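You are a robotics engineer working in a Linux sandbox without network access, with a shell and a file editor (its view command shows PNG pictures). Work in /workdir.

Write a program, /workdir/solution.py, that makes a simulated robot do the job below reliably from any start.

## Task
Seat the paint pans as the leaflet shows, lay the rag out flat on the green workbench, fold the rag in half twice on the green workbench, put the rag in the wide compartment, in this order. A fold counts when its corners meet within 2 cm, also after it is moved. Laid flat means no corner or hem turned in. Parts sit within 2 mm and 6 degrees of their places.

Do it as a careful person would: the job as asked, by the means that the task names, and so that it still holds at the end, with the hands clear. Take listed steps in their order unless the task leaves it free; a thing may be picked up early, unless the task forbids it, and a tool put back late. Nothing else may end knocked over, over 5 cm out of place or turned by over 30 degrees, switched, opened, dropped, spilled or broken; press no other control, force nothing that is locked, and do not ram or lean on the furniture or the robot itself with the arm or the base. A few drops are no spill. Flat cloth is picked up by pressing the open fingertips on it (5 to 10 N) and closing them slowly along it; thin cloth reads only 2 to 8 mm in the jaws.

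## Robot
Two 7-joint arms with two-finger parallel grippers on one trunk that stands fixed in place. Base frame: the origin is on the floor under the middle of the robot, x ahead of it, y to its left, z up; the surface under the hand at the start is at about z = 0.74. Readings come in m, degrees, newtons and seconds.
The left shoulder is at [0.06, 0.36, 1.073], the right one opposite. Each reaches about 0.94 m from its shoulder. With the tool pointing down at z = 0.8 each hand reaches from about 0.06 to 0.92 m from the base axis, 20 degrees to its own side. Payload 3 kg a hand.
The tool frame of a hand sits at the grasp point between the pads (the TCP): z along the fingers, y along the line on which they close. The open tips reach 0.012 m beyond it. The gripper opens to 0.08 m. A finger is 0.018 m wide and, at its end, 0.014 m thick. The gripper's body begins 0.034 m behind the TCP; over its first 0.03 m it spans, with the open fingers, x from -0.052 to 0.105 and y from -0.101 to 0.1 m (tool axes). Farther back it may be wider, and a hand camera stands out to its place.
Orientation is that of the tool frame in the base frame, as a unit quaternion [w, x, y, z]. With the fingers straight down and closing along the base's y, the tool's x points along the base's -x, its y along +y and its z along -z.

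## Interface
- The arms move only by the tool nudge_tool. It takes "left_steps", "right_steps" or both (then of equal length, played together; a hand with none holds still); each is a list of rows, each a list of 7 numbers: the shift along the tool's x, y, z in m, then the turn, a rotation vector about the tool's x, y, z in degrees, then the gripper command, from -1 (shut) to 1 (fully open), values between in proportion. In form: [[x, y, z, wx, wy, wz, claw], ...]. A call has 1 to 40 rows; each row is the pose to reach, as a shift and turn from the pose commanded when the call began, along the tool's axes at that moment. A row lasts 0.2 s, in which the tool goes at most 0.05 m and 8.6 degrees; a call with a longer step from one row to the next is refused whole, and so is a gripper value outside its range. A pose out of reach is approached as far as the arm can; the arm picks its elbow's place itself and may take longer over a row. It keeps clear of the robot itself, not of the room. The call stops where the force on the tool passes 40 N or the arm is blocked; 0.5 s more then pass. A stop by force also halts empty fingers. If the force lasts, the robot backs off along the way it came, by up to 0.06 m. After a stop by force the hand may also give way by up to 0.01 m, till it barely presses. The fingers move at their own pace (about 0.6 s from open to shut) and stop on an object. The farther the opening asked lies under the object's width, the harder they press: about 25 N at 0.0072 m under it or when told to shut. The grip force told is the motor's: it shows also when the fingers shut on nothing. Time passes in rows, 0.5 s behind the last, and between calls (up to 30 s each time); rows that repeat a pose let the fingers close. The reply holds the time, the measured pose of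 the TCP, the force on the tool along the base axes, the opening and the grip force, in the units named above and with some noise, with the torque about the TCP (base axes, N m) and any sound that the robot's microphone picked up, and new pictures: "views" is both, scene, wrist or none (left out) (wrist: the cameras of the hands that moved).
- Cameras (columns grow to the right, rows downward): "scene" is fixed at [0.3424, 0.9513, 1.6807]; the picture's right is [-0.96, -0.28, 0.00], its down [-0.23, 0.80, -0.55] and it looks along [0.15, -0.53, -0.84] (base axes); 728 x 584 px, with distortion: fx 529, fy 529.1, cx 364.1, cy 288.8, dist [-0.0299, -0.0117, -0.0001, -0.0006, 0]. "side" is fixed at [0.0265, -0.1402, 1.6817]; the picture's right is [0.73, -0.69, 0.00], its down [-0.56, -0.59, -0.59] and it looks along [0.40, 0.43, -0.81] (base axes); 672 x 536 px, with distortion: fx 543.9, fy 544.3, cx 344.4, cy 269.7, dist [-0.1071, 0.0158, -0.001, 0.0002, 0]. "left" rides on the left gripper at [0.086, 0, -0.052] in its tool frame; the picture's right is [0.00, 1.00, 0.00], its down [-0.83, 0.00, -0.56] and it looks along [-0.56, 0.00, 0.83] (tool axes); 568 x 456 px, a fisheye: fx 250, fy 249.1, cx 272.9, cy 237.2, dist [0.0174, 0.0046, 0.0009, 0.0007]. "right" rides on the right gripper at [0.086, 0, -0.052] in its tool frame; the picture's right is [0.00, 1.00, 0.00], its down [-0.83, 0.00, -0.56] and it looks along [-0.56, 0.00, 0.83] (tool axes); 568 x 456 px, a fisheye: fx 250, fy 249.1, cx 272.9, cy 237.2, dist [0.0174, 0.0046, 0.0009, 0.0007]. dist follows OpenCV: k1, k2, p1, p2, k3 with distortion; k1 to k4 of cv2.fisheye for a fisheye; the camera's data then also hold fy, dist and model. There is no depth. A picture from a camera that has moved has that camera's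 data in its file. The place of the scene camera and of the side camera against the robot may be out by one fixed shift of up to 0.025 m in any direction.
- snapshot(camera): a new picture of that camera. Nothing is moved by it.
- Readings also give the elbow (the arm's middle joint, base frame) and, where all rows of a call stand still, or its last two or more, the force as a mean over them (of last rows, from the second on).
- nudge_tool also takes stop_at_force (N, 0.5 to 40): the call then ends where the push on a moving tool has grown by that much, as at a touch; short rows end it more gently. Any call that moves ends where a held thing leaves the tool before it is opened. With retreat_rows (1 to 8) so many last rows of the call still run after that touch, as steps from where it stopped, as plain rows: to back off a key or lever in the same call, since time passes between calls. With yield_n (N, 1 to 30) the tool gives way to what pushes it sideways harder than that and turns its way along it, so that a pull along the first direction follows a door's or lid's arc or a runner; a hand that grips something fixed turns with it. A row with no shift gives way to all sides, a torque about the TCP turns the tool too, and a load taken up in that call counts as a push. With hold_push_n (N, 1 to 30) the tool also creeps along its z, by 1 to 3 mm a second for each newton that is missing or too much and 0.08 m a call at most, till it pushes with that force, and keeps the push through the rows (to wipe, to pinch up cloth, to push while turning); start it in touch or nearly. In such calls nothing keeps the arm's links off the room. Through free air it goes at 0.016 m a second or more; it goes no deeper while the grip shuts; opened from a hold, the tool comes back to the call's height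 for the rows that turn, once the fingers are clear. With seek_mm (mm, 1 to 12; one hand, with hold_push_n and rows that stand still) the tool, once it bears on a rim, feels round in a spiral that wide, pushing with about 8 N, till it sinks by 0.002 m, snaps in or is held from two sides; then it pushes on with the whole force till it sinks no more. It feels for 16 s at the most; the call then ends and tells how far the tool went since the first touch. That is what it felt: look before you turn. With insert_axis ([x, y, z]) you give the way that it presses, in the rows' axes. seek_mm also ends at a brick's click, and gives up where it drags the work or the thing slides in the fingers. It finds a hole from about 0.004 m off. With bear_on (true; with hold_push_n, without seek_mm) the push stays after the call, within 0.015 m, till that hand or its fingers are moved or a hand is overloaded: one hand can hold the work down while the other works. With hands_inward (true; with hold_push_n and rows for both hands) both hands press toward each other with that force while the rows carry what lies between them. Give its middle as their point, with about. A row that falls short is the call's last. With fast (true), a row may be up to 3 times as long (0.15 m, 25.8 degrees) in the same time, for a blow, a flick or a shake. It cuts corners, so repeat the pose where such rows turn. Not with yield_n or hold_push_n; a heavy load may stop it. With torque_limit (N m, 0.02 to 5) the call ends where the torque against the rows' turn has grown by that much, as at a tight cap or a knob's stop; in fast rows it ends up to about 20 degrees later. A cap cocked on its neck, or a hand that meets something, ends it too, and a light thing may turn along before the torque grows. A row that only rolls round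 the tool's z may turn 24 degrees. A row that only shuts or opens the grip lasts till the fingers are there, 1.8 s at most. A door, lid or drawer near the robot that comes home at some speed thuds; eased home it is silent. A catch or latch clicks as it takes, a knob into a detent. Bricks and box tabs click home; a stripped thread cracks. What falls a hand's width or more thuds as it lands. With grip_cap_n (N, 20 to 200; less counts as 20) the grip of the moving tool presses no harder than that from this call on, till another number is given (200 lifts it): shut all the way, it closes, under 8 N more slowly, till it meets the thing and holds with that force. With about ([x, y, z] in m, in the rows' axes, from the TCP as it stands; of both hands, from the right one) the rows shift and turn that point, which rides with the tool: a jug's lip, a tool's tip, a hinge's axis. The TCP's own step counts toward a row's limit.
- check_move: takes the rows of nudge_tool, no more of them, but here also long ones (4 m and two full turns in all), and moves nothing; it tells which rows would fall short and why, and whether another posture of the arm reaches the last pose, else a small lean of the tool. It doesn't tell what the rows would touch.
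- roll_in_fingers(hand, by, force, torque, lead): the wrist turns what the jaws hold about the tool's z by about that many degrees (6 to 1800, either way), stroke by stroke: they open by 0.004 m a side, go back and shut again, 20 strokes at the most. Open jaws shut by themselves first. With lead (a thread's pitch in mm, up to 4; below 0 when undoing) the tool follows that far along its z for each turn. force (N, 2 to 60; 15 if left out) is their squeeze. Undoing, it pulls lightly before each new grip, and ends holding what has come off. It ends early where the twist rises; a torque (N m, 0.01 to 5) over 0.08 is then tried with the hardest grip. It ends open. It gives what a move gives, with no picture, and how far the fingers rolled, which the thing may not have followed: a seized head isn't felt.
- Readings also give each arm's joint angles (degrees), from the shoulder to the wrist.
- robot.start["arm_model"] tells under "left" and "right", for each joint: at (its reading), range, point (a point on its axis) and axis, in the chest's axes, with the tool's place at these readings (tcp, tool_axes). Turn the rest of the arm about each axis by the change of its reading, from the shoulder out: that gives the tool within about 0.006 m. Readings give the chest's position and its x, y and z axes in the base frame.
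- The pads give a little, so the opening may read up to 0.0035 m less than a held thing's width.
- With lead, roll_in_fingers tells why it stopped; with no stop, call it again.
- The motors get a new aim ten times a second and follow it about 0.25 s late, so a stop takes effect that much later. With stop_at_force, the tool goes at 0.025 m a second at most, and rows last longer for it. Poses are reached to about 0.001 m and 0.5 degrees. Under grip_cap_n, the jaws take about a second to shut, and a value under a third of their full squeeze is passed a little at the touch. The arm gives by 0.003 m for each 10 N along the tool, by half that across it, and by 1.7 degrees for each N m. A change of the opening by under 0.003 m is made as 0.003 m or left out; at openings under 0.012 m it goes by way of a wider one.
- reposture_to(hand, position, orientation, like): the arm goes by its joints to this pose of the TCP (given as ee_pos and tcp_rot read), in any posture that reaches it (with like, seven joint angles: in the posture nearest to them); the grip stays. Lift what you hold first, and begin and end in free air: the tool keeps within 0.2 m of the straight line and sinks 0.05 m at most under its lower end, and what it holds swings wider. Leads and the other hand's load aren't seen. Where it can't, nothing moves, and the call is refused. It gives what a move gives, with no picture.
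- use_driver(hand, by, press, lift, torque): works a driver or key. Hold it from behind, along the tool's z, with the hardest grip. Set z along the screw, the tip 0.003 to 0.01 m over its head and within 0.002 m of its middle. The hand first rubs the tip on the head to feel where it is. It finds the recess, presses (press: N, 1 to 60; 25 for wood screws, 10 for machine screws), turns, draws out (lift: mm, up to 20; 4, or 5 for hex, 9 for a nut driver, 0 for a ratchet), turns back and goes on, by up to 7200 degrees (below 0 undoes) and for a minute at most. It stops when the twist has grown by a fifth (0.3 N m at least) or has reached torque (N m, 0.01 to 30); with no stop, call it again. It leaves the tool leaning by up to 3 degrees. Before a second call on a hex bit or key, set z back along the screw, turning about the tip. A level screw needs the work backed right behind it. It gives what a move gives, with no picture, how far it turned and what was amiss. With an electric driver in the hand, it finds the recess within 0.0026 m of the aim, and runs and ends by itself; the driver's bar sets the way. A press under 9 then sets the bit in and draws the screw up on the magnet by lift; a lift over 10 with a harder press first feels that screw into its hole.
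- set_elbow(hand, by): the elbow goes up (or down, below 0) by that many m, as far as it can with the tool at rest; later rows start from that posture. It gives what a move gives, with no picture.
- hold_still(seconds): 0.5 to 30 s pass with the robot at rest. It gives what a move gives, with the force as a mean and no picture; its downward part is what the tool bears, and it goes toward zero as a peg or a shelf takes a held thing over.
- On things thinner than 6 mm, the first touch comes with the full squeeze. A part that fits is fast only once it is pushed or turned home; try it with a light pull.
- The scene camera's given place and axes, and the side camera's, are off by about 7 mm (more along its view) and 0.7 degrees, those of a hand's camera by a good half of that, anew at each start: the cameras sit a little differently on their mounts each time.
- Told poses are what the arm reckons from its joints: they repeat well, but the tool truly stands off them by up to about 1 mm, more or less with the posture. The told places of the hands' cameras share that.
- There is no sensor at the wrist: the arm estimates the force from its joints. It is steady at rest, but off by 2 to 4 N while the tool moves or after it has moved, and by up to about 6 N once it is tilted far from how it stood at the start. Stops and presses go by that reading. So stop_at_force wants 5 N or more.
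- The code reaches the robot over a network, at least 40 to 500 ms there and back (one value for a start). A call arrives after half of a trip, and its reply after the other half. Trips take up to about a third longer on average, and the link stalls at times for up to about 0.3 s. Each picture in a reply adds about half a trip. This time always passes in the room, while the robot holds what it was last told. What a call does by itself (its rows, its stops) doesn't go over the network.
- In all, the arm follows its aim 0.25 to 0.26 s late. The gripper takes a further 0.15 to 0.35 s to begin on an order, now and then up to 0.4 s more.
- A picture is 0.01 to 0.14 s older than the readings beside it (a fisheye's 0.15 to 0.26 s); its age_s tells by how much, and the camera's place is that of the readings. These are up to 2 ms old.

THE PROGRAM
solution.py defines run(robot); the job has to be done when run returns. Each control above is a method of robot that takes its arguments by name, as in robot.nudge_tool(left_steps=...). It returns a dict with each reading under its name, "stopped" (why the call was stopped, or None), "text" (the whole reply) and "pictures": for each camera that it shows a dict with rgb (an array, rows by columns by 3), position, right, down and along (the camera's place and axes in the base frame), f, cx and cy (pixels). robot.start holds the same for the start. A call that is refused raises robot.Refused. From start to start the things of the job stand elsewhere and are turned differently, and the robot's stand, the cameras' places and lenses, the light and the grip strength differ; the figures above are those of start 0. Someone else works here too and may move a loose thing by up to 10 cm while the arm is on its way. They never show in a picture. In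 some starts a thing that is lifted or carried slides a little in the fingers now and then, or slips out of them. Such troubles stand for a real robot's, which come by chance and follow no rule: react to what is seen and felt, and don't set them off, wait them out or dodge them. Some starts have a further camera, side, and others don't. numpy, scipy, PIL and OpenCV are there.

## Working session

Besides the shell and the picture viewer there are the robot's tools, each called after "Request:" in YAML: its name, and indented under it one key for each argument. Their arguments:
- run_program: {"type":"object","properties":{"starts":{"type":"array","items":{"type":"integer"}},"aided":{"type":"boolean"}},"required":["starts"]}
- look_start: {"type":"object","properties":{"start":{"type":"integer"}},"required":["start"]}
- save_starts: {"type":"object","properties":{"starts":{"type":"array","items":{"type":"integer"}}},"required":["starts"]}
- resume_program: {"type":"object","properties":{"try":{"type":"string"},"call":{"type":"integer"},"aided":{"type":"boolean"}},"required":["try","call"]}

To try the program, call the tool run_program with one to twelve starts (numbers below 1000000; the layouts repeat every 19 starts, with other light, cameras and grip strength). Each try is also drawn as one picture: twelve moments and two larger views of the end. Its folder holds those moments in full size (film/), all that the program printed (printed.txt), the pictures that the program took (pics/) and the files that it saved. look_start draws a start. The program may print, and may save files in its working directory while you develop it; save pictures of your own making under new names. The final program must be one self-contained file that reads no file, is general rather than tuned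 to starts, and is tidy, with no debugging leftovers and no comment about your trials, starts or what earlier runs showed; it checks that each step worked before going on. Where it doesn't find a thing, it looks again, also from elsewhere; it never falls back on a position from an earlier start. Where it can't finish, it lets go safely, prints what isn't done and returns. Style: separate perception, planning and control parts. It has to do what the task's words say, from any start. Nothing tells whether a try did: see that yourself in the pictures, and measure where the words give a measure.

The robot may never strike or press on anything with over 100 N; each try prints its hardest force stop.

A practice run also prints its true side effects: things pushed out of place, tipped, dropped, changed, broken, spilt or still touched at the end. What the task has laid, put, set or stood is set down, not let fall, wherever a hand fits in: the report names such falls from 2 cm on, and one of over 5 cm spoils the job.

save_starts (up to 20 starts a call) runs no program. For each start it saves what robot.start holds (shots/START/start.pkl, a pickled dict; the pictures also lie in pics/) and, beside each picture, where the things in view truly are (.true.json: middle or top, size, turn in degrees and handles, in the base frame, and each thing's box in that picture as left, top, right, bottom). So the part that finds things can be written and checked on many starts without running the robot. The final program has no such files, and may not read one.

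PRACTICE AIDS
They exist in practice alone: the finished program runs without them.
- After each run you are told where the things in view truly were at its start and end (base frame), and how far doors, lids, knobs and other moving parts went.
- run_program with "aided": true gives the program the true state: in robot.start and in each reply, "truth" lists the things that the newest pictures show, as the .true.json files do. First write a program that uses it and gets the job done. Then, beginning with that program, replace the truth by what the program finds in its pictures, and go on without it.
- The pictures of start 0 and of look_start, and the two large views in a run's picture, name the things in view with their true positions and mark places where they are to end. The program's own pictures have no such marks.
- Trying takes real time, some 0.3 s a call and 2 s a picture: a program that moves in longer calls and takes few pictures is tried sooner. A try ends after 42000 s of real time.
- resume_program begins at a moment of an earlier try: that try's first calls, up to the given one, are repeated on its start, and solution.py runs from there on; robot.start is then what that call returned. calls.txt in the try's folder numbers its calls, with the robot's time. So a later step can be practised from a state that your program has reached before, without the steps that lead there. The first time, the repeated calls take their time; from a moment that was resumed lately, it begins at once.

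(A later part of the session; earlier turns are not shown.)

```bash
cd /workdir && cat src/h_plan_rag.py src/i_plan_fold.py
```

```text
# ======================================================================================
# Planning: the rag
# ======================================================================================

# Ways of laying hanging cloth down. Each station: advance, height of the TCP over the bench, lean.
# They set out shallowly, so that the lower end is drawn along and does not tuck under.
HEM_LAY = ((-0.235, 0.32, 27), (-0.225, 0.295, 27), (-0.125, 0.26, 18), (-0.025, 0.16, 9), (0.105, 0.05, 0), (0.115, 0.02, 0))
LONG_LAY = ((-0.235, 0.385, 29), (-0.225, 0.36, 29), (-0.105, 0.265, 18), (-0.015, 0.17, 9), (0.105, 0.05, 0), (0.115, 0.02, 0))
SETBACK = 0.022


def overhead(point, height, yaw=0.0):
    """The pose whose camera looks straight down on a point, with the fingers out of the way."""
    pose = Pose(np.zeros(3), yaw, 16 * toward(yaw), MAX_OPENING)
    return pose.shifted(point + UP * height - pose.frame.to_base(CAMERA_PLACE))


def within_reach(hand, shoulder, pose, period=360.0):
    """The pose with its yaw in the wrist's range, or None if the arm can't take it."""
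    offset = (pose.position - shoulder)[:2]
    easiest = heading(offset) + (-45 if hand == "left" else 45)
    yaw = wrapped(pose.yaw, easiest, period)
    return replace(pose, yaw=yaw) if abs(yaw - easiest) < 148 and 0.365 < length(offset) < 0.8 else None


def hands_apart(poses):
    """The gap between the bodies of the two grippers."""
    left, right = poses.values()
    return min(float(Block(a.frame, (-0.052, -0.101, -0.1), (0.105, 0.101, -0.034)).distance(
        b.frame.to_base(hand_points(MAX_OPENING))).min()) for a, b in ((left, right), (right, left)))


@dataclass(frozen=True)
class Hold:
    """Both hands facing each other across a middle. At angle 0 the left one is on the +y side.

    The splay leans them apart; the lean tips both along the direction of the angle.
    """
    middle: np.ndarray
    angle: float
    half: float
    splay: float = 0.0
    lean: float = 0.0

    @staticmethod
    def of(poses):
        left, right = poses["left"], poses["right"]
        line = (left.position - right.position)[:2]
        return Hold((left.position + right.position) / 2, wrapped(heading(line) - 90), length(line) / 2, float(left.lean @ unit(line)))

    def poses(self, opening=None):
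        forward = toward(self.angle)
        across = square_to(forward)
        return {hand: Pose(self.middle + at_height(side * self.half * across, 0.0), self.angle - 90 * side,
                           self.lean * forward + side * self.splay * across, opening)
                for hand, side in (("left", 1), ("right", -1))}

    def at(self, z):
        return replace(self, middle=at_height(self.middle, z))

    def swung_to(self, other):
        """The holds on the way to another one, close enough to keep the hands' distance."""
        count = 1 + int(abs(other.angle - self.angle) / 12)
        return [replace(other, middle=self.middle + (other.middle - self.middle) * share,
                        angle=self.angle + (other.angle - self.angle) * share) for share in np.arange(1, count + 1) / count]

    def laying(self, stations, way, bench):
        """The holds that lay the cloth from here, forward if way is 1 and backward if it is -1."""
        return [replace(self, middle=at_height(self.middle[:2] + way * advance * toward(self.angle), bench + height),
                        lean=way * lean) for advance, height, lean in stations]


def paths_of(holds, opening=None):
    return {hand: [hold.poses(opening)[hand] for hold in holds] for hand in ("left", "right")}


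@dataclass(frozen=True)
class Pinch:
    """Where one hand or both take the rag, and on which side of them its free edge lies."""
    poses: dict
    outward: np.ndarray
    score: float
    is_hem: bool = False


def hem_pose(corner, other, z):
    """The pose that takes a corner closing across the side that leads toward the other one."""
    along = max(corner.sides, key=lambda side: side @ (other.point - corner.point))
    inward = square_to(along) * np.sign(square_to(along) @ corner.inward)
    setback = max(SETBACK, 0.005 + 0.048 / np.tan(np.radians(np.clip(corner.angle, 45, 89))))
    return Pose(at_height(corner.point + setback * along + 0.029 * inward, z), heading(along), opening=0.043), inward


def end_pose(cloth, corner, along, z):
    """The pose nearest to a jutting end that has both fingers on the cloth, closing across a line."""
    across = square_to(along)
    pads = np.array([a * along + b * across for a in (-0.012, 0.0, 0.012) for b in (-0.028, -0.018, 0.018, 0.028)])
    steps = sorted(product(np.arange(0.022, 0.09, 0.003), np.arange(-0.045, 0.046, 0.003)), key=length)
    spots = corner.point + np.array(steps) @ np.array([along, across])
    on_cloth = cloth.grid.read(cloth.mask, spots[:, None] + pads).min(1) > 0.5
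    return Pose(at_height(spots[on_cloth.argmax()], z), heading(along), opening=0.046) if on_cloth.any() else None


def is_under_forearm(poses, shoulders):
    """Whether the left hand stands where the right arm has to pass low over it."""
    if len(poses) < 2:
        return False
    arm = unit((poses["right"].position - shoulders["right"])[:2])
    offset = (poses["left"].position - poses["right"].position)[:2]
    return offset @ arm < -0.06 and offset @ square_to(arm) < 0.175


def paired(left, right, shoulders):
    """The two poses fitted to the arms, leaning apart if they must, or None."""
    line = unit(left.position - right.position)[:2]
    for splay in (0.0, 12.0):
        poses = {hand: within_reach(hand, shoulders[hand], replace(pose, lean=side * splay * line))
                 for hand, pose, side in (("left", left, 1), ("right", right, -1))}
        if None not in poses.values() and hands_apart(poses) > 0.015:
            return poses
    return None


def hem_pinch(left, right, shoulders, z):
    """The way to take two corners as the ends of one hem, or None."""
    span, angle = length(left.point - right.point), wrapped(heading(left.point - right.point) - 90)
    if not 0.17 < span < RAG_SIDE + 0.03 or abs(angle) > 100:
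        return None
    (left_pose, left_in), (right_pose, right_in) = hem_pose(left, right, z), hem_pose(right, left, z)
    poses = paired(left_pose, right_pose, shoulders)
    if poses is None:
        return None
    askew = np.array([wrapped(left_pose.yaw - angle + 90), wrapped(right_pose.yaw - angle - 90)])
    fit = np.exp(-(askew @ askew) / 55 ** 2 - (max(0.0, RAG_SIDE - 0.012 - span) / 0.11) ** 2 - (angle / 300) ** 2)
    fit *= 1.0 if left_in @ right_in > 0 else 0.3
    return Pinch(poses, -unit(left_in + right_in), float(fit * np.sqrt((left.trust + 0.06) * (right.trust + 0.06))), True)


def stretch_pinch(cloth, left, right, shoulders, z):
    """The way to take any two ends of the rag and stretch it between them, or None."""
    line, span = unit(left.point - right.point), length(left.point - right.point)
    angle = wrapped(heading(line) - 90)
    if span < 0.14 or abs(angle) > 100 or left.inward @ line > -0.2 or right.inward @ line < 0.2:
        return None
    ends = end_pose(cloth, left, unit(left.inward - 2 * line), z), end_pose(cloth, right, unit(right.inward + 2 * line), z)
    poses = None if None in ends else paired(*ends, shoulders)
    if poses is None:
        return None
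    aside = (cloth.outline - left.point) @ square_to(line)
    outward = square_to(line) * (1 if aside.max() < -aside.min() else -1)
    is_long_fold = span > RAG_SIDE + 0.03 and min(aside.max(), -aside.min()) < 0.06
    worth = min(span, RAG_SIDE) / RAG_SIDE * ((left.trust + 0.15) * (right.trust + 0.15)) ** 0.25
    return Pinch(poses, outward, float(0.25 * worth * np.exp(-(angle / 200) ** 2) * (0.3 if is_long_fold else 1.0)))


def lone_pinches(cloth, corner, shoulders, z):
    """Ways for one hand to take an end of the rag."""
    pose = end_pose(cloth, corner, corner.inward, z)
    for hand, shoulder in shoulders.items():
        reached = pose and within_reach(hand, shoulder, pose, period=180)
        if reached:
            yield Pinch({hand: reached}, -corner.inward, 0.01 * (1 + corner.trust))


def plan_opening(cloth, shoulders, obstacles, z, last_outward, missed):
    """The pinch most likely to open the rag further: by a hem if one shows, else by two ends.

    Of like hems the one is preferred that hung free the last time, since that lands clean.
    Places where the fingers have just missed the cloth are shunned.
    """
    def merit(pinch):
        value = pinch.score * (1 - 0.15 * (pinch.outward @ last_outward))
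        for hand, pose in pinch.poses.items():
            reach = length((pose.position - shoulders[hand])[:2])
            value *= np.exp(-(max(0.0, reach - 0.75, 0.41 - reach) / 0.06) ** 2)
            value *= 0.35 ** sum(length(pose.position - place) < 0.02 for place in missed)
        return value * (0.4 if is_under_forearm(pinch.poses, shoulders) else 1.0)

    def has_room(pinch):
        return all(cloth.area.holds(pose.position, 0.03) and clearance(pose, obstacles) > 0.005 for pose in pinch.poses.values())

    corners = cloth.corners()
    pinches = [pinch for corner in corners for pinch in lone_pinches(cloth, corner, shoulders, z)]
    for left, right in permutations(corners, 2):
        pinches += [hem_pinch(left, right, shoulders, z), stretch_pinch(cloth, left, right, shoulders, z)]
    return max(filter(has_room, filter(None, pinches)), key=merit, default=None)


def side_lengths(corners):
    return np.linalg.norm(np.roll(corners, 1, axis=0) - corners, axis=1)


def skew(corners):
    """By how much the diagonals differ."""
    return float(np.ptp(np.linalg.norm(corners[:2] - corners[2:], axis=1)))


def is_flat(cloth):
    """Whether the rag has its whole size, straight sides and sharp corners, so that nothing is turned in."""
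    quad = cloth.quad()
    hems = np.concatenate([quad + share * (np.roll(quad, 1, axis=0) - quad) for share in np.linspace(0.1, 0.9, 40)])
    return (cloth.size > 0.97 * RAG_SIDE ** 2 and side_lengths(quad).min() > RAG_SIDE - 0.016 and skew(quad) < 0.015
            and cloth.gaps(hems).max() < 0.012 and cloth.gaps(quad).max() < 0.009)


def turned_corners(cloth):
    """Of a rag that lies open but for its corners: where the faulty ones belong, and how far the outline is from there."""
    box = cloth.box()
    gaps = cloth.gaps(box)
    if cloth.size < 0.965 * RAG_SIDE ** 2 or abs(side_lengths(box) - RAG_SIDE).max() > 0.012 or gaps.max() > 0.034:
        return []
    faulty = (gaps > 0.015) | (cloth.gaps(cloth.quad()) >= 0.009)
    return list(zip(box[faulty], gaps[faulty]))


# ======================================================================================
# Planning: sliding, folding and stowing the rag
# ======================================================================================

# The first fold hangs the rag by its middle line and lays it down: advance, height, lean.
FOLD_LAY = ((-0.15, 0.18, 0), (-0.13, 0.16, 0), (-0.05, 0.125, 0), (0.02, 0.06, 10), (0.07, 0.03, 20))
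# The second fold turns one end over like a page: share of the way, height, outward lean.
FOLD_ARC = ((0.04, 0.03, 30), (0.25, 0.075, 15), (0.5, 0.09, 0), (0.75, 0.065, -15), (0.92, 0.03, -25), (1.0, 0.016, -25))
# The folded rag hangs by its four corners and is laid along a diagonal of the compartment.
STOW_LAY = ((-0.133, 0.25, 15), (-0.123, 0.205, 15), (-0.033, 0.165, 25), (0.037, 0.09, 30), (0.074, 0.046, 30))
# The way of the under fingertip round the bench's edge: inward, height.
ROUND_EDGE = ((-0.05, 0.05), (-0.05, -0.036), (-0.014, -0.036), (-0.01, -0.01), (-0.006, 0.002))
RELEASE = ((0.005, 0.0, 0.02), (0.015, 0.002, 0.03), (0.02, 0.005, 0.03), (0.05, 0.03, 0.03))  # advance, rise, opening
RELEASE_CREEP = 0.006
HALF_SIDE, HALF_DIAGONAL = RAG_SIDE / 2, RAG_SIDE / np.sqrt(2)
SLIDE_OPENING = 0.07
STRIP_JUT, PAD_JUT = 0.028, 0.038


@dataclass(frozen=True)
class Slide:
    """A move of cloth over the bench under pressing fingers: a pivot goes to a goal, and all turns about it."""
    poses: dict
    pivot: np.ndarray
    goal: np.ndarray
    turn: float

    def path(self, pose):
        """The poses, a short step apart, of a hand that sets out from this one."""
        shift = at_height(self.goal - self.pivot, 0.0)
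        radius = max(length((start.position - self.pivot)[:2]) for start in self.poses.values())
        count = 1 + int(max((length(shift) + radius * np.radians(abs(self.turn))) / 0.008, abs(self.turn) / 5))
        return [replace(pose, position=self.pivot + share * shift + turned(UP * share * self.turn) @ (pose.position - self.pivot),
                        yaw=pose.yaw + share * self.turn) for share in np.arange(1, count + 1) / count]


@dataclass(frozen=True)
class EdgeGrasp:
    """A grasp of cloth that juts over the bench's edge, with one finger under it and one over it.

    Its frame lies on the edge, with y along the cloth. The swing leans the hand along the edge.
    """
    hand: str
    frame: Frame
    yaw: float
    swing: float = 0.0

    def pose(self, inward, height, lean=35.0, opening=None):
        """The pose with the tip of the under finger at this place. A lean over zero tips the hand outward."""
        pose = Pose(np.zeros(3), self.frame.yaw + self.yaw, (self.frame.axes @ [self.swing, -lean, 0.0])[:2], opening)
        _, closing, along = pose.frame.axes.T
        closing = closing * np.sign(closing @ self.frame.axes[:, 1])
        return pose.shifted(self.frame.to_base([0.0, inward, height]) - TIP_REACH * along + closing * (opening or 0.002) / 2)

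    def way_in(self):
        return [self.pose(*place, opening=MAX_OPENING) for place in ROUND_EDGE]

    def closing(self):
        """The poses that shut the fingers while the under one stands still."""
        return [self.pose(*ROUND_EDGE[-1], opening=opening) for opening in (*np.linspace(0.072, 0.014, 8), 0.0, 0.0)]

    def arc(self, far_end, span):
        """The poses that bring the held end of a strip of this span onto its far end, which lies so far inward."""
        start = ROUND_EDGE[-1][0]
        way = 2 * (far_end - start) - span - RELEASE_CREEP
        return [self.pose(start + share * way, height, lean) for share, height, lean in FOLD_ARC]


def has_shape(cloth, long, short, slack):
    """Whether the rag's outline is a rectangle with these sides, so that its layers lie true on each other."""
    quad = cloth.quad()
    misfit = abs(np.sort(side_lengths(quad)) - [short, short, long, long]).max()
    return misfit < slack and skew(quad) < 0.015 and cloth.size > 0.92 * long * short


def plan_corner_slide(middle, corner, jut, edge, z):
    """The next turn of the open rag toward having this corner jut over the edge, and whether it is the last."""
    middle = at_height(middle, z)
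    angle = wrapped(heading(corner - middle[:2]) + 90, edge.yaw)
    if abs(angle - edge.yaw) < 60:
        goal = edge.to_base([0.0, length(corner - middle[:2]) - jut, 0.0])
        return Slide(Hold(middle, angle, 0.145).poses(SLIDE_OPENING), middle, goal, edge.yaw - angle), True
    way = np.sign(edge.yaw - angle)
    start = wrapped(angle, edge.yaw - 15 * way, 90)
    goal = edge.to_base([0.03, HALF_DIAGONAL + 0.02, 0.0])
    return Slide(Hold(middle, start, 0.145).poses(SLIDE_OPENING), middle, goal, edge.yaw + 45 * way - start), False


def plan_corner_draw(jut, edge, z):
    """The pose of shut fingers that guard a jutting corner, and the slide that draws it through under them."""
    guard = Pose(at_height(edge.to_base([0.0, 0.007, 0.0]), z), edge.yaw + 90, opening=0.0)
    pull = Pose(at_height(edge.to_base([0.0, 2 * HALF_DIAGONAL - jut - 0.065, 0.0]), z), edge.yaw - 90, opening=0.045)
    return guard, Slide({"left": pull}, pull.position, pull.position + (jut + 0.022) * edge.axes[:, 1], 0.0)


def plan_first_fold(cloth, z):
    """The hold on the two ends of the line along which the rag is halved."""
    quad = cloth.quad()
    middles = (quad + np.roll(quad, 1, axis=0)) / 2
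    holds = [Hold(at_height((a + b) / 2, z), wrapped(heading(a - b) - 90, 0.0, 180), length(a - b) / 2 - SETBACK)
             for a, b in (middles[::2], middles[1::2])]
    return min(holds, key=lambda hold: abs(hold.angle))


def strip_line(strip, way, edge):
    """The frame at the far end of the once folded rag, on the line along which it is taken near its open side."""
    frame = strip.frame(edge.yaw)
    return frame.moved([-0.029 * way, strip.reach(frame), 0.0])


def plan_strip_slide(line, way, edge, z):
    """The slide that lets the near end of the strip jut over the edge, or None if it does."""
    goal = edge.to_base([0.0, RAG_SIDE - STRIP_JUT, 0.0])
    off = edge.to_local(line.to_base([0.0, -RAG_SIDE, 0.0])) + [0.0, STRIP_JUT, 0.0]
    if abs(off[0]) < 0.015 and abs(off[1]) < 0.007 and abs(line.yaw - edge.yaw) < 4:
        return None
    hold = Hold(at_height(line.to_base([0.029 * way, -HALF_SIDE, 0.0]), z), line.yaw, 0.095)
    return Slide(hold.poses(SLIDE_OPENING), line.origin, goal, edge.yaw - line.yaw)


def on_edge(frame, edge):
    """The frame moved along its y to where it meets the edge."""
    return frame.moved([0.0, -edge.to_local(frame.origin)[1] / (frame.axes[:, 1] @ edge.axes[:, 1]), 0.0])


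def pad_diagonal(pad, corner_heading):
    """The frame in the middle of the twice folded rag whose y points away from its four corners."""
    return pad.frame(corner_heading + 45).moved(np.zeros(3), UP * 45)


def plan_pad_slide(diagonal, edge, shoulder, z):
    """The slide that lets the four corners jut over the edge, or None if they do."""
    goal, turn = edge.to_base([0.0, HALF_DIAGONAL / 2 - PAD_JUT, 0.0]), wrapped(edge.yaw - diagonal.yaw)
    off = edge.to_local(diagonal.origin) - edge.to_local(goal)
    if abs(off[0]) < 0.015 and abs(off[1]) < 0.006 and abs(turn) < 6:
        return None
    yaw = wrapped(diagonal.yaw + 45, heading(goal - shoulder) - 45 - turn / 2, 90)
    return Slide({"left": Pose(at_height(diagonal.origin, z), yaw, opening=SLIDE_OPENING)}, diagonal.origin, goal, turn)


def compartment(tray):
    return Area(tray.moved(COMPARTMENT_MIDDLE), -COMPARTMENT_HALF, COMPARTMENT_HALF)


def plan_stow(tray):
    """The poses that lay the hanging pad into the compartment, toward the corner nearest the left arm."""
    line = compartment(tray).frame.moved(np.zeros(3), UP * 135)
    return [Pose(line.to_base([advance, 0.0, height]), line.yaw - 270, lean * toward(line.yaw)) for advance, height, lean in STOW_LAY]
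```

```bash
cd /workdir && cat src/k_arms.py src/n_rag.py
```

```text
# ======================================================================================
# Control: the arms
# ======================================================================================

class Arms:
    """Moves the hands through poses and keeps the latest readings."""

    ROW_SHIFT, ROW_TURN, CALL_ROWS, CALL_TURN = 0.045, 8.0, 40, 150.0

    def __init__(self, robot):
        self.robot = robot
        self.reading = robot.start
        self.yaws = {"left": 0.0, "right": 0.0}
        self.openings = {hand: min(self.width(hand), MAX_OPENING) for hand in self.yaws}
        self.mounts = {hand: Mount() for hand in self.yaws}
        chest = Frame(np.array(robot.start["chest position"]), np.array(robot.start["chest axes"]).T)
        self.shoulders = {hand: chest.to_base(robot.start["arm_model"][hand]["point"][0]) for hand in self.yaws}

    def pose(self, hand):
        w, x, y, z = self.reading[hand + "_tcp_rot"]
        frame = Frame(np.array(self.reading[hand + "_ee_pos"], float), Rotation.from_quat([x, y, z, w]).as_matrix())
        return Pose.of(frame, self.yaws[hand])

    def width(self, hand):
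        return self.reading[hand + "_gripper_width"]

    def look(self, hand):
        return View(self.robot.snapshot(camera=hand)["pictures"][hand], self.mounts[hand])

    def is_at(self, hand, pose, distance=0.006, angle=3.0):
        now = self.pose(hand)
        return length(now.position - pose.position) < distance and self._angle(now, pose) < angle

    def go(self, hand, *path, **options):
        return self.follow({hand: path}, **options)

    def follow(self, paths, step=ROW_SHIFT, rest=0, **options):
        """Takes each hand along its poses, all in step, then rests for so many rows.

        Gives False if the robot stopped on the way or fell short of it.
        """
        hands = list(paths)
        stations = list(zip(*paths.values()))
        stations += stations[-1:] * rest
        while stations:
            starts = [self.pose(hand) for hand in hands]
            rows = self._rows(starts, stations, step)
            turns = [max(map(self._angle, starts, row)) for row in rows[:self.CALL_ROWS]]
            count = next((k for k, turn in enumerate(turns) if turn > self.CALL_TURN), len(turns))
            steps = {hand + "_steps": [self._encode(hand, start, row[k]) for row in rows[:count]]
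                     for k, (hand, start) in enumerate(zip(hands, starts))}
            self.reading = self.robot.nudge_tool(**steps, **options)
            for hand, start, end in zip(hands, starts, rows[count - 1]):
                self.yaws[hand] = (start.yaw + end.yaw) / 2
                self.yaws[hand] = self.pose(hand).yaw
            short = any(length(self.pose(hand).position - end.position) > 0.03 for hand, end in zip(hands, rows[count - 1]))
            if self.reading["stopped"] or short:
                return False
            stations = rows[count:]
        return True

    def grip(self, hands, opening, rows=2, **options):
        """Sets the opening while the hands stand still."""
        return self.follow({hand: [self.pose(hand).opened(opening)] * rows for hand in hands}, **options)

    def slide(self, hand, position, **options):
        """Shifts a hand without turning it, which is the most exact way to move it."""
        return self.go(hand, replace(self.pose(hand), position=position), **options)

    def is_wound(self, hand):
        """Whether the shoulder or the forearm has twisted far round."""
        joints = self.reading[hand + "_joint angles"]
        return abs(joints[2]) > 85 or abs(joints[4]) > 110

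    def unwind(self, hand, pose):
        """Goes by the joints to a pose in free air, with the elbow up and the arm untwisted."""
        now = self.pose(hand)
        self.go(hand, now.shifted(at_height(0.3 * (pose.position - now.position), 0.0)).at(pose.position[2]))
        mirror = 1 if hand == "left" else -1
        azimuth = heading(pose.position - self.shoulders[hand])
        x, y, z, w = map(float, Rotation.from_matrix(pose.frame.axes).as_quat())
        like = [-mirror * azimuth, 5.0, 0.0, 140.0, 0.0, 35.0, float(mirror * (pose.yaw - azimuth))]
        try:
            self.reading = self.robot.reposture_to(hand=hand, position=[*map(float, pose.position)],
                                                   orientation=[w, x, y, z], like=like)
        except self.robot.Refused:
            return
        self.yaws[hand] = pose.yaw

    def _rows(self, starts, stations, step):
        rows = []
        for ends in stations:
            count = max(max(length(b.position - a.position) / step, self._sweep(a, b) / self.ROW_TURN)
                        for a, b in zip(starts, ends))
            count = max(1, int(np.ceil(count - 1e-6)))
            rows += [[a.blend(b, k / count) for a, b in zip(starts, ends)] for k in range(1, count + 1)]
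            starts = ends
        return rows

    def _encode(self, hand, start, pose):
        if pose.opening is not None:
            self.openings[hand] = float(np.clip(pose.opening, 0.0, MAX_OPENING))
        change = start.frame.inverse().carrying(pose.frame)
        turn = Rotation.from_matrix(change.axes).as_rotvec(degrees=True)
        return [*map(float, change.origin), *map(float, turn), 2 * self.openings[hand] / MAX_OPENING - 1]

    @staticmethod
    def _sweep(a, b):
        """No less than the angle through which a hand turns on its way between two poses."""
        leaning = np.radians(max(length(a.lean), length(b.lean)))
        bend, twist = length(np.subtract(b.lean, a.lean)), abs(b.yaw - a.yaw)
        return float(np.sqrt(bend ** 2 + twist ** 2 + bend * twist * leaning))

    @staticmethod
    def _angle(a, b):
        return float(np.degrees(Rotation.from_matrix(a.frame.axes.T @ b.frame.axes).magnitude()))


# ======================================================================================
# Control: seeing and handling the rag
# ======================================================================================

class RagHands:
    """The looks, moves and grips of which the work on the rag is made."""

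    SAFE_HEIGHT = 0.15
    LEAST_HOLD = 0.0008
    PUSH, GRIP = 7, 60

    def __init__(self, arms, board):
        self.arms, self.board = arms, board
        self.obstacles = [Block(board, *pair) for pair in (BOARD, BOX, LEAFLET)]
        self.bench = None
        self.home = None
        self.spot = None

    # Moving and looking.

    def travel(self, goals):
        """Takes empty hands to their poses by way of a height that clears the rag."""
        paths, safe = {}, self.board.origin[2] + BENCH_LEVEL + self.SAFE_HEIGHT
        for hand, goal in goals.items():
            if self.arms.is_wound(hand):
                self.arms.unwind(hand, self.aside(hand))
            now = self.arms.pose(hand)
            paths[hand] = [now.at(max(now.position[2], safe)), goal.at(max(goal.position[2], safe)), goal]
        self.arms.follow(paths, rest=2)
        return all(self.arms.is_at(hand, goal) for hand, goal in goals.items())

    def wide_holds(self, poses):
        """The holds that swing both hands, well apart and facing each other, from square on to over these poses."""
        near = Hold.of(poses)
        wide = replace(near, half=max(near.half, 0.125), splay=0.0).at(self.bench.z + self.SAFE_HEIGHT)
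        square = replace(wide, angle=wide.angle - np.sign(wide.angle) * max(0.0, abs(wide.angle) - 20))
        return [square] + square.swung_to(wide)

    def approach(self, poses):
        """Brings one hand or both to just over their poses. Tells whether they got there."""
        hovers = {hand: pose.shifted(UP * 0.07) for hand, pose in poses.items()}
        if len(poses) == 1:
            for hand in set(self.arms.shoulders) - set(poses):
                if not self.is_aside(hand):
                    self.travel({hand: self.aside(hand)})
            return self.travel(hovers)
        holds = self.wide_holds(poses)
        if self.travel(holds[0].poses(poses["left"].opening)):
            self.arms.follow({hand: path + [hovers[hand]] for hand, path in paths_of(holds).items()}, rest=2)
        return all(self.arms.is_at(hand, hover) for hand, hover in hovers.items())

    def part_hands(self):
        """Swings hands that stand one behind the other back to their own sides."""
        poses = {hand: self.arms.pose(hand) for hand in self.arms.shoulders}
        if (poses["left"].position - poses["right"].position)[1] < 0.22:
            self.arms.follow(paths_of(self.wide_holds(poses)[::-1]))

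    def aside(self, hand, distance=0.36):
        """A pose in which a hand is out of the other's way and out of its pictures."""
        return Pose(self.board.to_base([-0.1, BOARD[0][1] - 0.25 + distance * SIDES[hand], 0.26]), -30.0 * SIDES[hand])

    def is_aside(self, hand):
        beyond = self.arms.pose(hand).position - self.aside(hand).position
        return beyond[1] * SIDES[hand] > -0.03 and beyond[2] > -0.03

    def view_from(self, pose):
        self.travel({"left": pose} if self.is_aside("right") else {"left": pose, "right": self.aside("right")})
        return self.arms.look("left")

    def over(self, point, height=0.4):
        """The pose, within the left arm's reach, that best looks down on a point."""
        pose = overhead(point, height)
        offset = at_height(pose.position - self.arms.shoulders["left"], 0.0)
        return pose.shifted(-max(0.0, length(offset) - 0.69) * unit(offset))

    def locate_bench(self):
        """Finds the free part of the bench, and on it the home for the rag, in easy reach of both arms."""
        for x in (-0.08, 0.05, -0.15):
            view = self.view_from(self.over(self.board.to_base([x, BOARD[0][1] - 0.25, BENCH_LEVEL]), 0.42))
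            self.bench = find_bench(view, self.board)
            if self.bench is not None:
                shoulder = self.bench.frame.to_local(self.arms.shoulders["left"])
                self.home = self.spot = self.bench.place(max(shoulder[0] + 0.525, self.bench.low[0] + 0.24), self.bench.low[1] + 0.21)
                return
        raise Unfinished("the free part of the workbench was not found")

    def look(self, layers=1, height=0.4):
        """Sees the whole rag from straight above."""
        elsewhere = iter(([0.0, 0.04, 0.0], [-0.14, 0.04, 0.0], [0.14, 0.04, 0.0]) * 2)
        for _ in range(6):
            pose = self.over(self.spot, height)
            cloth = Cloth(self.view_from(pose), self.bench, layers)
            if cloth.outline is None:
                self.spot, height = self.home + next(elsewhere), 0.44
                continue
            self.spot = at_height(cloth.middle, self.bench.z)
            if length(self.over(self.spot, height).position - pose.position) < (0.02 if cloth.cut_off else 0.06):
                return cloth
        raise Unfinished("the rag was not found on the workbench")

    # Handling.

    def holding(self):
        return [hand for hand, opening in self.arms.openings.items() if opening == 0 and self.arms.width(hand) > self.LEAST_HOLD]

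    def touch_height(self, layers=1):
        """The height of the TCP at which the fingertips are just clear of so many layers."""
        return self.bench.z + TIP_REACH + 0.006 + layers * RAG_THICKNESS

    def press(self, poses, push=PUSH):
        """Sets the fingertips on the cloth. Tells whether the hands got there."""
        if not self.approach(poses):
            return False
        self.arms.follow({hand: [pose] for hand, pose in poses.items()}, step=0.025)
        self.arms.grip(poses, None, rows=7, hold_push_n=push)
        return True

    def pinch(self, poses):
        """Presses the open fingers on the cloth and shuts them. Tells whether all hands hold it."""
        if not self.press(poses):
            return False
        self.arms.grip(poses, 0.0, hold_push_n=self.PUSH, grip_cap_n=self.GRIP)
        return set(self.holding()) == set(poses)

    def slide(self, slide):
        """Moves the cloth over the bench under the fingertips, which keeps its layers together."""
        arms = self.arms
        if self.press(slide.poses):
            arms.follow({hand: slide.path(arms.pose(hand)) for hand in slide.poses}, rest=1, hold_push_n=self.PUSH)
        self.rise(slide.poses, 0.07)
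        self.part_hands()

    def take(self, grasp, layers):
        """Grips cloth that juts over the edge. Tells whether all its layers are in the fingers, and backs out if not."""
        arms, hand, way_in = self.arms, grasp.hand, grasp.way_in()
        if not self.travel({hand: way_in[0]}):
            return False
        if arms.go(hand, *way_in[1:3], step=0.012, rest=1) and arms.go(hand, *way_in[3:], step=0.007, rest=1):
            arms.go(hand, *grasp.closing(), rest=2, grip_cap_n=self.GRIP)
            if arms.width(hand) > (layers - 0.5) * RAG_THICKNESS and hand in self.holding():
                return True
            arms.go(hand, *grasp.closing()[-3::-1])
        arms.go(hand, *way_in[::-1], step=0.012)
        return False

    def carry(self, paths, **options):
        """Follows the paths with the rag. Tells whether all hands still hold it."""
        self.arms.follow(paths, **options)
        return set(paths) <= set(self.holding())

    def rise(self, hands, height):
        return self.carry({hand: [self.arms.pose(hand).shifted(UP * height)] for hand in hands}, step=0.025)

    def spread(self, hands, forward, opening=0.05, onward=0.02):
        """Lets go on the bench so that the fingers smooth their pleat out toward the free edge."""
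        arms = self.arms
        arms.grip(hands, None, rows=6, hold_push_n=5)
        strokes = [(width / 2, width) for width in np.linspace(0.012, opening, round(opening / 0.006))] + [(opening / 2 + onward, opening)]
        arms.follow({hand: [arms.pose(hand).shifted(at_height(forward * advance, 0.0)).opened(width)
                            for advance, width in strokes] for hand in hands}, step=0.008, rest=2, hold_push_n=5)
        self.rise(hands, 0.08)

    def release(self, hands, forward):
        """Opens the fingers a little while drawing them off the cloth, whose held edge then drops flat."""
        self.arms.follow({hand: [self.arms.pose(hand).shifted(at_height(advance * forward, rise)).opened(opening)
                                 for advance, rise, opening in RELEASE] for hand in hands}, step=0.01)
        self.rise(hands, 0.07)

    def let_go(self):
        """Lowers what the hands still hold onto the bench, opens them and takes them clear."""
        arms, hands = self.arms, list(self.arms.shoulders)
        lowered = {hand: [arms.pose(hand).at(min(arms.pose(hand).position[2], self.bench.z + 0.05))] for hand in self.holding()}
        if lowered:
            arms.follow(lowered, step=0.02)
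        arms.grip(hands, 0.05)
        self.rise(hands, 0.06)
        self.part_hands()
```

```bash
cd /workdir && cat src/o_rag_work.py src/z_job.py dev/dbg.py dev/hooks_rag.py dev/t3.py dev/lib.py dev/ragdraw.py looks.py last.py
```

```text
# ======================================================================================
# Control: laying out, folding and stowing the rag
# ======================================================================================

class RagWork(RagHands):
    """Opens the rag out on the bench, folds it twice and lays it in the wide compartment."""

    LAYS = 30
    # Where the bench's right-hand edge is used, counted from its front.
    CORNER_SITE, STRIP_SITE, PAD_SITE = 0.25, 0.19, 0.125

    # Opening the rag out.

    def lay_flat(self):
        """Works on the rag till it lies flat. Gives it, and the way in which it was last drawn out."""
        drawn, missed, mends = np.zeros(2), [], 0
        for _ in range(self.LAYS):
            cloth = self.look()
            if is_flat(cloth):
                return cloth, drawn
            if turned_corners(cloth) and mends < 6:
                self.turn_out(cloth)
                mends += 1
                continue
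            pinch = plan_opening(cloth, self.arms.shoulders, self.obstacles, self.touch_height(), drawn, missed)
            if pinch is None:
                raise Unfinished("the rag lies out of reach")
            if self.pinch(pinch.poses):
                drawn = self.lay_by_both(pinch) if len(pinch.poses) == 2 else self.lay_by_one()
                missed, mends = [], 0
            else:
                missed += [pose.position for hand, pose in pinch.poses.items() if hand not in self.holding()]
                self.let_go()
        raise Unfinished("the rag does not lie flat")

    def turn_out(self, cloth):
        """Turns the rag toward having a turned-in corner jut over the edge, and if it does, draws it through under a finger."""
        arms, edge = self.arms, self.bench.edge(self.CORNER_SITE)
        corner, gap = min(turned_corners(cloth), key=lambda item: item[0] @ edge.axes[:2, 1])
        jut = float(np.clip(2 * gap, 0.036, 0.06))
        slide, juts = plan_corner_slide(cloth.middle, corner, jut, edge, self.touch_height())
        self.slide(slide)
        self.spot = slide.goal
        if not juts:
            return
        guard, draw = plan_corner_draw(jut, edge, self.touch_height())
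        if self.press({"right": guard, **draw.poses}):
            arms.slide("right", arms.pose("right").position + UP * 0.004)
            arms.grip(["left"], None, rows=4, hold_push_n=12)
            arms.go("left", *draw.path(arms.pose("left")), rest=1, hold_push_n=12)
        self.rise(SIDES, 0.07)

    def lay_by_one(self):
        """Draws the rag out along the bench with the one hand that holds it. Gives the way it was drawn."""
        arms, holding, forward = self.arms, self.holding(), toward(self.board.yaw)
        for hand in holding:
            other = "right" if hand == "left" else "left"
            self.rise([hand, other], max(0.0, self.bench.z + self.SAFE_HEIGHT - arms.pose(hand).position[2]))
            self.part_hands()
            self.travel({other: self.aside(other).opened(0.05)})
            yaw = wrapped(self.board.yaw + 90, arms.pose(hand).yaw, 180)
            path = [Pose(self.home + at_height(advance * forward, height), yaw, lean * forward) for advance, height, lean in LONG_LAY]
            raised = arms.pose(hand).blend(path[0], 0.3).at(path[0].position[2])
            if self.carry({hand: [raised, path[0]]}, step=0.03, rest=5) and self.carry({hand: path[1:]}, step=0.018):
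                self.spread([hand], forward)
                self.spot = self.home
                return forward
        self.let_go()
        return np.zeros(2)

    def lay_by_both(self, pinch):
        """Hangs the rag from both hands and draws it out, free edge first. Gives the way it was drawn."""
        stations = HEM_LAY if pinch.is_hem else LONG_LAY
        taken = Hold.of({hand: self.arms.pose(hand) for hand in pinch.poses})
        way = 1 if pinch.outward @ toward(taken.angle) > 0 else -1
        hanging = replace(taken, middle=self.home + UP * stations[0][1], angle=self.board.yaw)
        lifted = taken.at(self.bench.z + 0.27)
        if not (self.rise(pinch.poses, 0.05) and self.carry(paths_of([lifted] + lifted.swung_to(hanging)), step=0.03)):
            return self.lay_by_one()
        half = self.tauten(hanging, RAG_SIDE / 2 - SETBACK if pinch.is_hem else 0.16)
        holds = replace(hanging, half=half, splay=0.0 if half > 0.07 else taken.splay).laying(stations, way, self.bench.z)
        if len(self.holding()) < 2 or not self.carry(paths_of(holds[:1]), step=0.025, rest=5):
            return self.lay_by_one()
        if not self.carry(paths_of(holds[1:]), step=0.015):
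            self.arms.follow(paths_of(holds[-1:]), step=0.015)
        self.spread(pinch.poses, way * toward(hanging.angle))
        self.spot = self.home
        return way * toward(hanging.angle)

    def tauten(self, hold, most):
        """Draws the hands apart till the cloth between them is straight. Gives half of their distance."""
        if hold.half > most - 0.008:
            return hold.half
        if self.arms.follow(paths_of([replace(hold, half=most - 0.003)]), step=0.005, stop_at_force=6):
            return most - 0.003
        return length(self.arms.pose("left").position - self.arms.pose("right").position) / 2 - 0.003

    # Folding.

    def fold_once(self, cloth, drawn):
        """Halves the flat rag, with the hem that was last held underneath.

        Gives the strip, and 1 if its fold lies toward the back of the bench or -1 if toward the front.
        """
        taken = plan_first_fold(cloth, self.touch_height())
        way = -1 if drawn @ toward(taken.angle) < 0 else 1
        forward = way * toward(self.board.yaw)
        self.spot = self.home + at_height(0.04 * forward, 0.0)
        holds = replace(taken, middle=self.spot, angle=self.board.yaw).laying(FOLD_LAY, way, self.bench.z)
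        lifted = taken.at(holds[0].middle[2])
        if not (self.pinch(taken.poses(0.05)) and self.carry(paths_of([lifted]), step=0.015)
                and self.carry(paths_of(lifted.swung_to(holds[0])), step=0.02, rest=5) and self.carry(paths_of(holds[1:]), step=0.015)):
            raise Setback("the rag is not folded")
        self.release(SIDES, forward)
        strip = self.look(2)
        if not has_shape(strip, RAG_SIDE, HALF_SIDE, 0.012):
            raise Setback("the first fold is not true")
        return strip, way

    def fold_again(self, strip, way):
        """Turns the right-hand end of the strip over onto the other. Gives the pad, and the heading of its four corners."""
        arms, edge = self.arms, self.bench.edge(self.STRIP_SITE)
        span = np.sort(side_lengths(strip.quad()))[2:].mean()
        for _ in range(5):
            line = strip_line(strip, way, edge)
            slide = plan_strip_slide(line, way, edge, self.touch_height(2))
            if slide is not None:
                self.slide(slide)
                self.spot = edge.to_base([0.029 * way, HALF_SIDE, 0.0])
            else:
                grasp = EdgeGrasp("right", on_edge(line, edge), 0.0)
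                self.travel({"left": self.over(line.origin, 0.33)})
                if self.take(grasp, 2):
                    break
            strip = self.look(2)
        else:
            raise Setback("the rag is not folded a second time")
        band = grasp.frame.moved([0.0, HALF_SIDE, 0.0])
        far_end = HALF_SIDE + Cloth(arms.look("left"), self.bench, 2).reach(band)
        self.travel({"left": self.aside("left", 0.5)})
        if not self.carry({"right": grasp.arc(far_end, span)}, step=0.012, rest=2):
            raise Setback("the rag is not folded a second time")
        self.release(["right"], grasp.frame.axes[:2, 1])
        self.spot = band.to_base([0.029 * way, far_end - 1.5 * HALF_SIDE, 0.0])
        pad = self.look(4, 0.3)
        if not has_shape(pad, HALF_SIDE, HALF_SIDE, 0.012):
            raise Setback("the second fold is not true")
        return pad, grasp.frame.yaw + 90 + 45 * way

    # Stowing.

    def take_corners(self, pad, corner_heading):
        """Takes the pad into the left hand by its four corners, which holds them together."""
        edge = self.bench.edge(self.PAD_SITE)
        self.travel({"right": self.aside("right", 0.75)})
        for _ in range(5):
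            diagonal = pad_diagonal(pad, corner_heading)
            slide = plan_pad_slide(diagonal, edge, self.arms.shoulders["left"], self.touch_height(6))
            if slide is not None:
                self.slide(slide)
                self.spot, corner_heading = slide.goal, edge.yaw - 90
            elif self.take(EdgeGrasp("left", on_edge(diagonal, edge), -180.0, -10.0), 4):
                return
            pad = self.look(4, 0.3)
        raise Setback("the folded rag could not be taken up")

    def stow(self, tray):
        """Lays the held pad into the wide compartment."""
        taken, path = self.arms.pose("left"), plan_stow(tray)
        hanging = Pose(taken.position + self.bench.frame.axes @ [0.0, 0.1, 0.27], taken.yaw)
        lift = [taken.shifted(UP * 0.03), taken.blend(hanging, 0.5).shifted([0.0, -0.02, 0.02]), hanging]
        if not (self.carry({"left": lift}, step=0.018, rest=3) and self.carry({"left": path[:1]}, step=0.03, rest=6)
                and self.carry({"left": path[1:]}, step=0.012, rest=1)):
            raise Setback("the rag is not in the compartment")
        self.release(["left"], unit(path[-1].lean))
        floor = compartment(tray)
        pad = Cloth(self.view_from(self.over(floor.frame.origin, 0.3)), floor, 4, paleness)
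        if pad.outline is None or not has_shape(pad, HALF_SIDE, HALF_SIDE, 0.02):
            raise Setback("the rag does not lie folded in the compartment")


# ======================================================================================
# The job
# ======================================================================================

def put_rag_away(rag, pans):
    """Lays the rag flat, folds it twice and stows it; begins again where one of these goes wrong."""
    rag.locate_bench()
    for _ in range(6):
        try:
            strip, way = rag.fold_once(*rag.lay_flat())
            pad, corner_heading = rag.fold_again(strip, way)
            tray = pans.sight_tray()
            rag.take_corners(pad, corner_heading)
            rag.stow(tray)
            return
        except Setback as setback:
            reason = str(setback)
            rag.let_go()
    raise Unfinished(reason)


def run(robot):
    arms = Arms(robot)
    pans, rag = PanWork(arms, "left"), None
    try:
        arms.go("right", Pose(arms.shoulders["right"] + [0.39, 0.16, -0.05], 0.0))
        pans.run()
        rag = RagWork(arms, pans.board)
        put_rag_away(rag, pans)
        print("The pans are seated, and the rag lies folded in the wide compartment.")
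    except (Unfinished, robot.Refused) as trouble:
        (rag or pans).let_go()
        print(f"Not done: {trouble}." + ("" if rag else " The rag has not been laid out, folded or stowed."))


# ---------------- dev only ----------------
import time as _time, pickle as _pickle
np.set_printoptions(suppress=True,precision=2,linewidth=170)
_T0=_time.time(); NAMES='purple pink red orange yellow black brown green teal blue'.split()
TRUTH={}; CALLS=[0]
class _Spy:
    def __init__(s,r): s._r=r; s.start=r.start; s.Refused=r.Refused; s._t(r.start)
    def _t(s,rep):
        for t in rep.get('truth') or []: TRUTH[t['name']]=t
    def __getattr__(s,n):
        def f(**kw):
            rep=getattr(s._r,n)(**kw); CALLS[0]+=1; s._t(rep)
            if rep.get('stopped'): log('   stopped:',rep['stopped'][8:90])
            for ln in rep['text'].split('\n'):
                if 'short' in ln and not rep.get('stopped'): log('   SHORT',ln[:260])
                if 'sound' in ln or 'heard' in ln: log('   SOUND',ln[:100])
            s.rep=rep
            return rep
        return f
def log(*a):
    with open('log.txt','a') as f: print('[%d]'%CALLS[0],*a,file=f)
def traced(cls,name,after=None,before=None):
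    f=getattr(cls,name)
    def g(self,*a,**k):
        if before: before(self,*a)
        r=f(self,*a,**k)
        if after: after(self,r,*a)
        return r
    setattr(cls,name,g)
def _sp(p): return f"{np.round(p.position*1e3).astype(int)} y{p.yaw:.0f}"
def _mm(a): return np.round(np.asarray(a)*1e3).astype(int)
_LOOKS=[]
def _rt():
    t=TRUTH.get('rag'); return (None,None,None) if not t else (np.array(t['own_corners']),t['lies_open'],t['top_z'])
def _cs():
    c=_rt()[0]
    if c is None: return ''
    d=sorted(length(c[i]-c[j]) for i in range(4) for j in range(i)); w=d[1] if d[-1]>.15 else d[-1]
    return 'gap %.0f x %s y %s z %s top %.0f'%(w*1e3,_mm(c[:,0]),_mm(c[:,1]),_mm(c[:,2]-.74),(_rt()[2]-.74)*1e3)
_ci=Cloth.__init__
def _cinit(s,view,area,layers=1,tone=warmth):
    _ci(s,view,area,layers,tone); s.view=view; s.layers=layers
    if tone is paleness: _lk(None,s,tag='== stowed')
Cloth.__init__=_cinit
def _save(c,tag):
    v=c.view; _LOOKS.append(dict(rgb=v.rgb.astype(np.uint8),told=(v.told.origin,v.told.axes),focal=v.focal,middle=v.middle,lens=v.lens,err=v.mount.error,
      bench=(c.area.frame.origin,c.area.frame.axes,c.area.low,c.area.high),truth=_rt(),call=CALLS[0],tag=tag,pinch=[],layers=c.layers))
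    _pickle.dump(_LOOKS,open('looks.pkl','wb'))
def _lk(s,c,*a,tag='look'):
    _save(c,tag); t=_rt()
    if c.outline is None: return log(tag,len(_LOOKS)-1,'NONE',_cs())
    q=c.quad()
    log(tag,len(_LOOKS)-1,'L%d size %.2f'%(c.layers,c.size/.315**2),_mm(np.linalg.norm(q-np.roll(q,1,0),axis=1)),'cut' if c.cut_off else '',
        _cs() if c.layers>1 else 'open %s %s ears %s'%(t[1],t[2],'FLAT %s'%_mm(c.gaps(q)) if is_flat(c) else _mm([g for p,g in turned_corners(c)])),'t %.0f'%s.arms.reading['clock'] if s else '')
traced(RagWork,'look',_lk)
def _pb(s,poses,*a):
    c=_rt()[0]; s._d=''
    if _LOOKS: _LOOKS[-1]['pinch']=[p.position for p in poses.values()]; _pickle.dump(_LOOKS,open('looks.pkl','wb'))
    if c is not None:
        for p in poses.values():
            d=np.linalg.norm(c[:,:2]-p.position[:2],axis=1); s._d+=' c%d@%.0f'%(d.argmin(),d.min()*1e3)
traced(RagWork,'pinch',lambda s,r,poses,*a: log('  pinch',r,*[f"{h[0]} {_sp(p)} w{s.arms.width(h)*1e3:.1f}" for h,p in poses.items()],s._d),_pb)
traced(RagWork,'lay_by_one',None,lambda s: log('  LAY BY ONE',s.holding()))
traced(RagWork,'slide',None,lambda s,d: log('  slide',_mm(d.pivot[:2]),_mm(d.goal[:2]),'%.0f'%d.turn))
traced(RagWork,'take',lambda s,r,g,n: log('  take',r,g.hand,_mm(g.frame.origin[:2]),'yaw %.1f'%g.frame.yaw,'w %.1f'%(s.arms.width(g.hand)*1e3)))
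traced(RagWork,'carry',lambda s,r,p: r or any(s.arms.openings[h] for h in p) or log('  LOST',[round(s.arms.width(h)*1e3,1) for h in p]))
traced(RagWork,'approach',lambda s,r,g: r or log('APPROACH FAILED',[(h,_sp(p),_sp(s.arms.pose(h))) for h,p in g.items()]))
traced(RagWork,'travel',lambda s,r,g,*a: r or log('TRAVEL FAILED',[(h,_sp(p),_sp(s.arms.pose(h))) for h,p in g.items()]))
traced(RagWork,'locate_bench',lambda s,r: log('bench',_mm(s.bench.place(*s.bench.low))))
traced(RagWork,'fold_once',None,lambda s,c,d: log('== flat',np.round(d,1)))
traced(EdgeGrasp,'arc',None,lambda s,f,L: log('  arc far %.0f span %.0f'%((s.frame.origin[1]+f)*1e3,L*1e3),_cs()))
traced(Arms,'unwind',lambda s,r,h,p: log('UNWIND',h,s.reading[h+'_joint angles']))
_si=Setback.__init__
Setback.__init__=lambda s,m: (log('== SETBACK',m),_si(s,m))[1]
def _setup(robot):
    robot=_Spy(robot); arms=Arms(robot); w=PanWork(arms,'left')
    arms.go('right',Pose(np.array([.45,-.2,1.02]),0.)); w.locate_tray()
    return arms,w,RagWork(arms,w.board)
def _resume(robot,tray=(.547,.4305,.7605),err=None):
    robot=_Spy(robot); arms=Arms(robot)
    for h,m in (('left',-70),('right',70)): arms.yaws[h]=m; arms.yaws[h]=arms.pose(h).yaw
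    board=Frame.level(tray,0); r=RagWork(arms,board)
    if err is not None: arms.mounts['left'].error=np.array(err)
    r.bench=Area(board.moved([0,BOARD[0][1],BENCH_LEVEL]),np.array([-.262,-.493]),np.array([.548,0])); r.spot=r.home=r.bench.place(max(.585-tray[0],-.022),-.283)
    return arms,r
_po=plan_opening
def plan_opening(*a):
    p=_po(*a)
    if p: log('  plan','hem' if p.is_hem else 'stretch' if len(p.poses)==2 else 'lone','%.2f'%p.score,'out',np.round(p.outward,1))
    return p
def run(robot):
    arms,w,r=_setup(robot)
    try: put_rag_away(r,w); log('== DONE',_cs(),'t %.0f'%arms.reading['clock'])
    except Unfinished as e: log('== UNFINISHED',e); r.let_go()
import glob,json,sys,types,cv2,numpy as np
src=''.join(open(f).read() for f in sorted(glob.glob('/workdir/src/*.py')))
exec(compile(src,'SRC','exec'),globals())
np.set_printoptions(suppress=True,precision=2,linewidth=160)
sys.path.insert(0,'/workdir')
from montage import montage
def loadpic(path):
    j=json.load(open(path[:-4]+'.json')); j['rgb']=cv2.imread(path)[...,::-1].copy(); return j
def rundir(k):
    k=str(k).split(':'); return sorted(glob.glob(f'/workdir/runs/{int(k[0]):03d}_start{k[1] if len(k)>1 else "*"}'))[0]
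def runviews(d,cam='left',mount=None):
    mount=mount or Mount(); out=[]
    for f in sorted(glob.glob(f'{rundir(d)}/pics/*_{cam}.png')):
        if '/000_' in f: continue
        v=View(loadpic(f),mount); v.name=f.split('/')[-1][:-4]; out.append(v)
    return out
def truth(s):
    T={}
    for f in glob.glob(f'/workdir/shots/{s%19}/pics/*.true.json'):
        for t in json.load(open(f))['things']: T[t['name']]=t
    return T
NAMES='purple pink red orange yellow black brown green teal blue'.split()
def bgr(im): return np.clip(im,0,255).astype(np.uint8)[...,::-1].copy()
def draw(view,cloth,truth=None,label='',half=.26,extra=None):
    c=cloth.middle if cloth.outline is not None else view.camera.origin[:2]
    g=Grid(c,half,cloth.grid.z,.001); im=bgr(view.colours(g.points()))
    P=lambda p: tuple(int(round(v)) for v in g.cell(np.asarray(p))[::-1])
    if cloth.outline is not None:
        for p in cloth.outline[::3]: cv2.circle(im,P(p),0,(255,255,0),-1)
        for k in cloth.corners():
            for s in k.sides: cv2.line(im,P(k.point),P(k.point+.03*s),(0,0,255),1)
            cv2.putText(im,'%.2f'%k.trust,P(k.point-.02*k.inward+[0,-.015]),0,.55,(0,255,255),2)
    if truth is not None:
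        for i,t in enumerate(truth):
            q=view.on_plane(view.project(np.array(t)),Frame.level([0,0,g.z],0))
            cv2.circle(im,P(q),4,(255,0,255),-1); cv2.putText(im,'%d:%d'%(i,round((t[2]-.74)*1e3)),P(q+[.018,0,0]),0,.45,(255,0,255),1)
    for p,col in extra or []: cv2.circle(im,P(p),7,col,2)
    cv2.putText(im,label,(4,18),0,.6,(255,255,255),2)
    return im[::-1,::-1].copy() if False else im
import pickle
def looks(run):
    out=[]
    for L in pickle.load(open(rundir(run)+'/looks.pkl','rb')):
        v=View.__new__(View); v.rgb=L['rgb'].astype(np.float32); v.told=Frame(*L['told']); v.focal=L['focal']; v.middle=L['middle']; v.lens=L['lens']; v.mount=Mount(); v.mount.error=L['err']
        b=L['bench']; L['view']=v; L['area']=Area(Frame(b[0],b[1]),b[2],b[3]); out.append(L)
    return out
# looks.py cols scale RUN:START[/a-b] ...
exec(open('/workdir/dev/lib.py').read()); exec(open('/workdir/dev/ragdraw.py').read())
ims=[]
for r in sys.argv[3:]:
    r,_,sel=r.partition('/'); Ls=list(enumerate(looks(r)))
    if sel:
        idx=[]
        for part in sel.split(','):
            a,_,b=part.partition('-'); idx+=list(range(int(a),int(b or a)+1))
        Ls=[x for x in Ls if x[0] in idx]
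    for i,L in Ls:
        c=Cloth(L['view'],L['area']); ims.append(draw(L['view'],c,L['truth'][0],f"{r}/{i} {L['truth'][1]}",half=.23,extra=[(p,(255,0,0)) for p in L['pinch']]))
montage(ims,'v/a.png',int(sys.argv[1]),float(sys.argv[2]))
import glob,sys,os
from montage import *
# last.py cols scale [a b] [RUN_start] : log + hand pictures taken by the last run's own program
d=sorted(glob.glob('runs/*'))[-1] if len(sys.argv)<6 else 'runs/'+sys.argv[5]
L=open(d+'/log.txt').read().split('\n'); print(d); print('\n'.join(l[:200] for l in L))
f=sorted([x for x in glob.glob(d+'/pics/*.png') if '/000_' not in x],key=lambda x:int(x.split('/')[-1].split('_')[0]))
a=int(sys.argv[3]) if len(sys.argv)>3 else -12; b=int(sys.argv[4]) if len(sys.argv)>4 else 999
f=f[a:b]; montage(f,'v/a.png',int(sys.argv[1]),float(sys.argv[2]),[x.split('/')[-1][:-4] for x in f])
```

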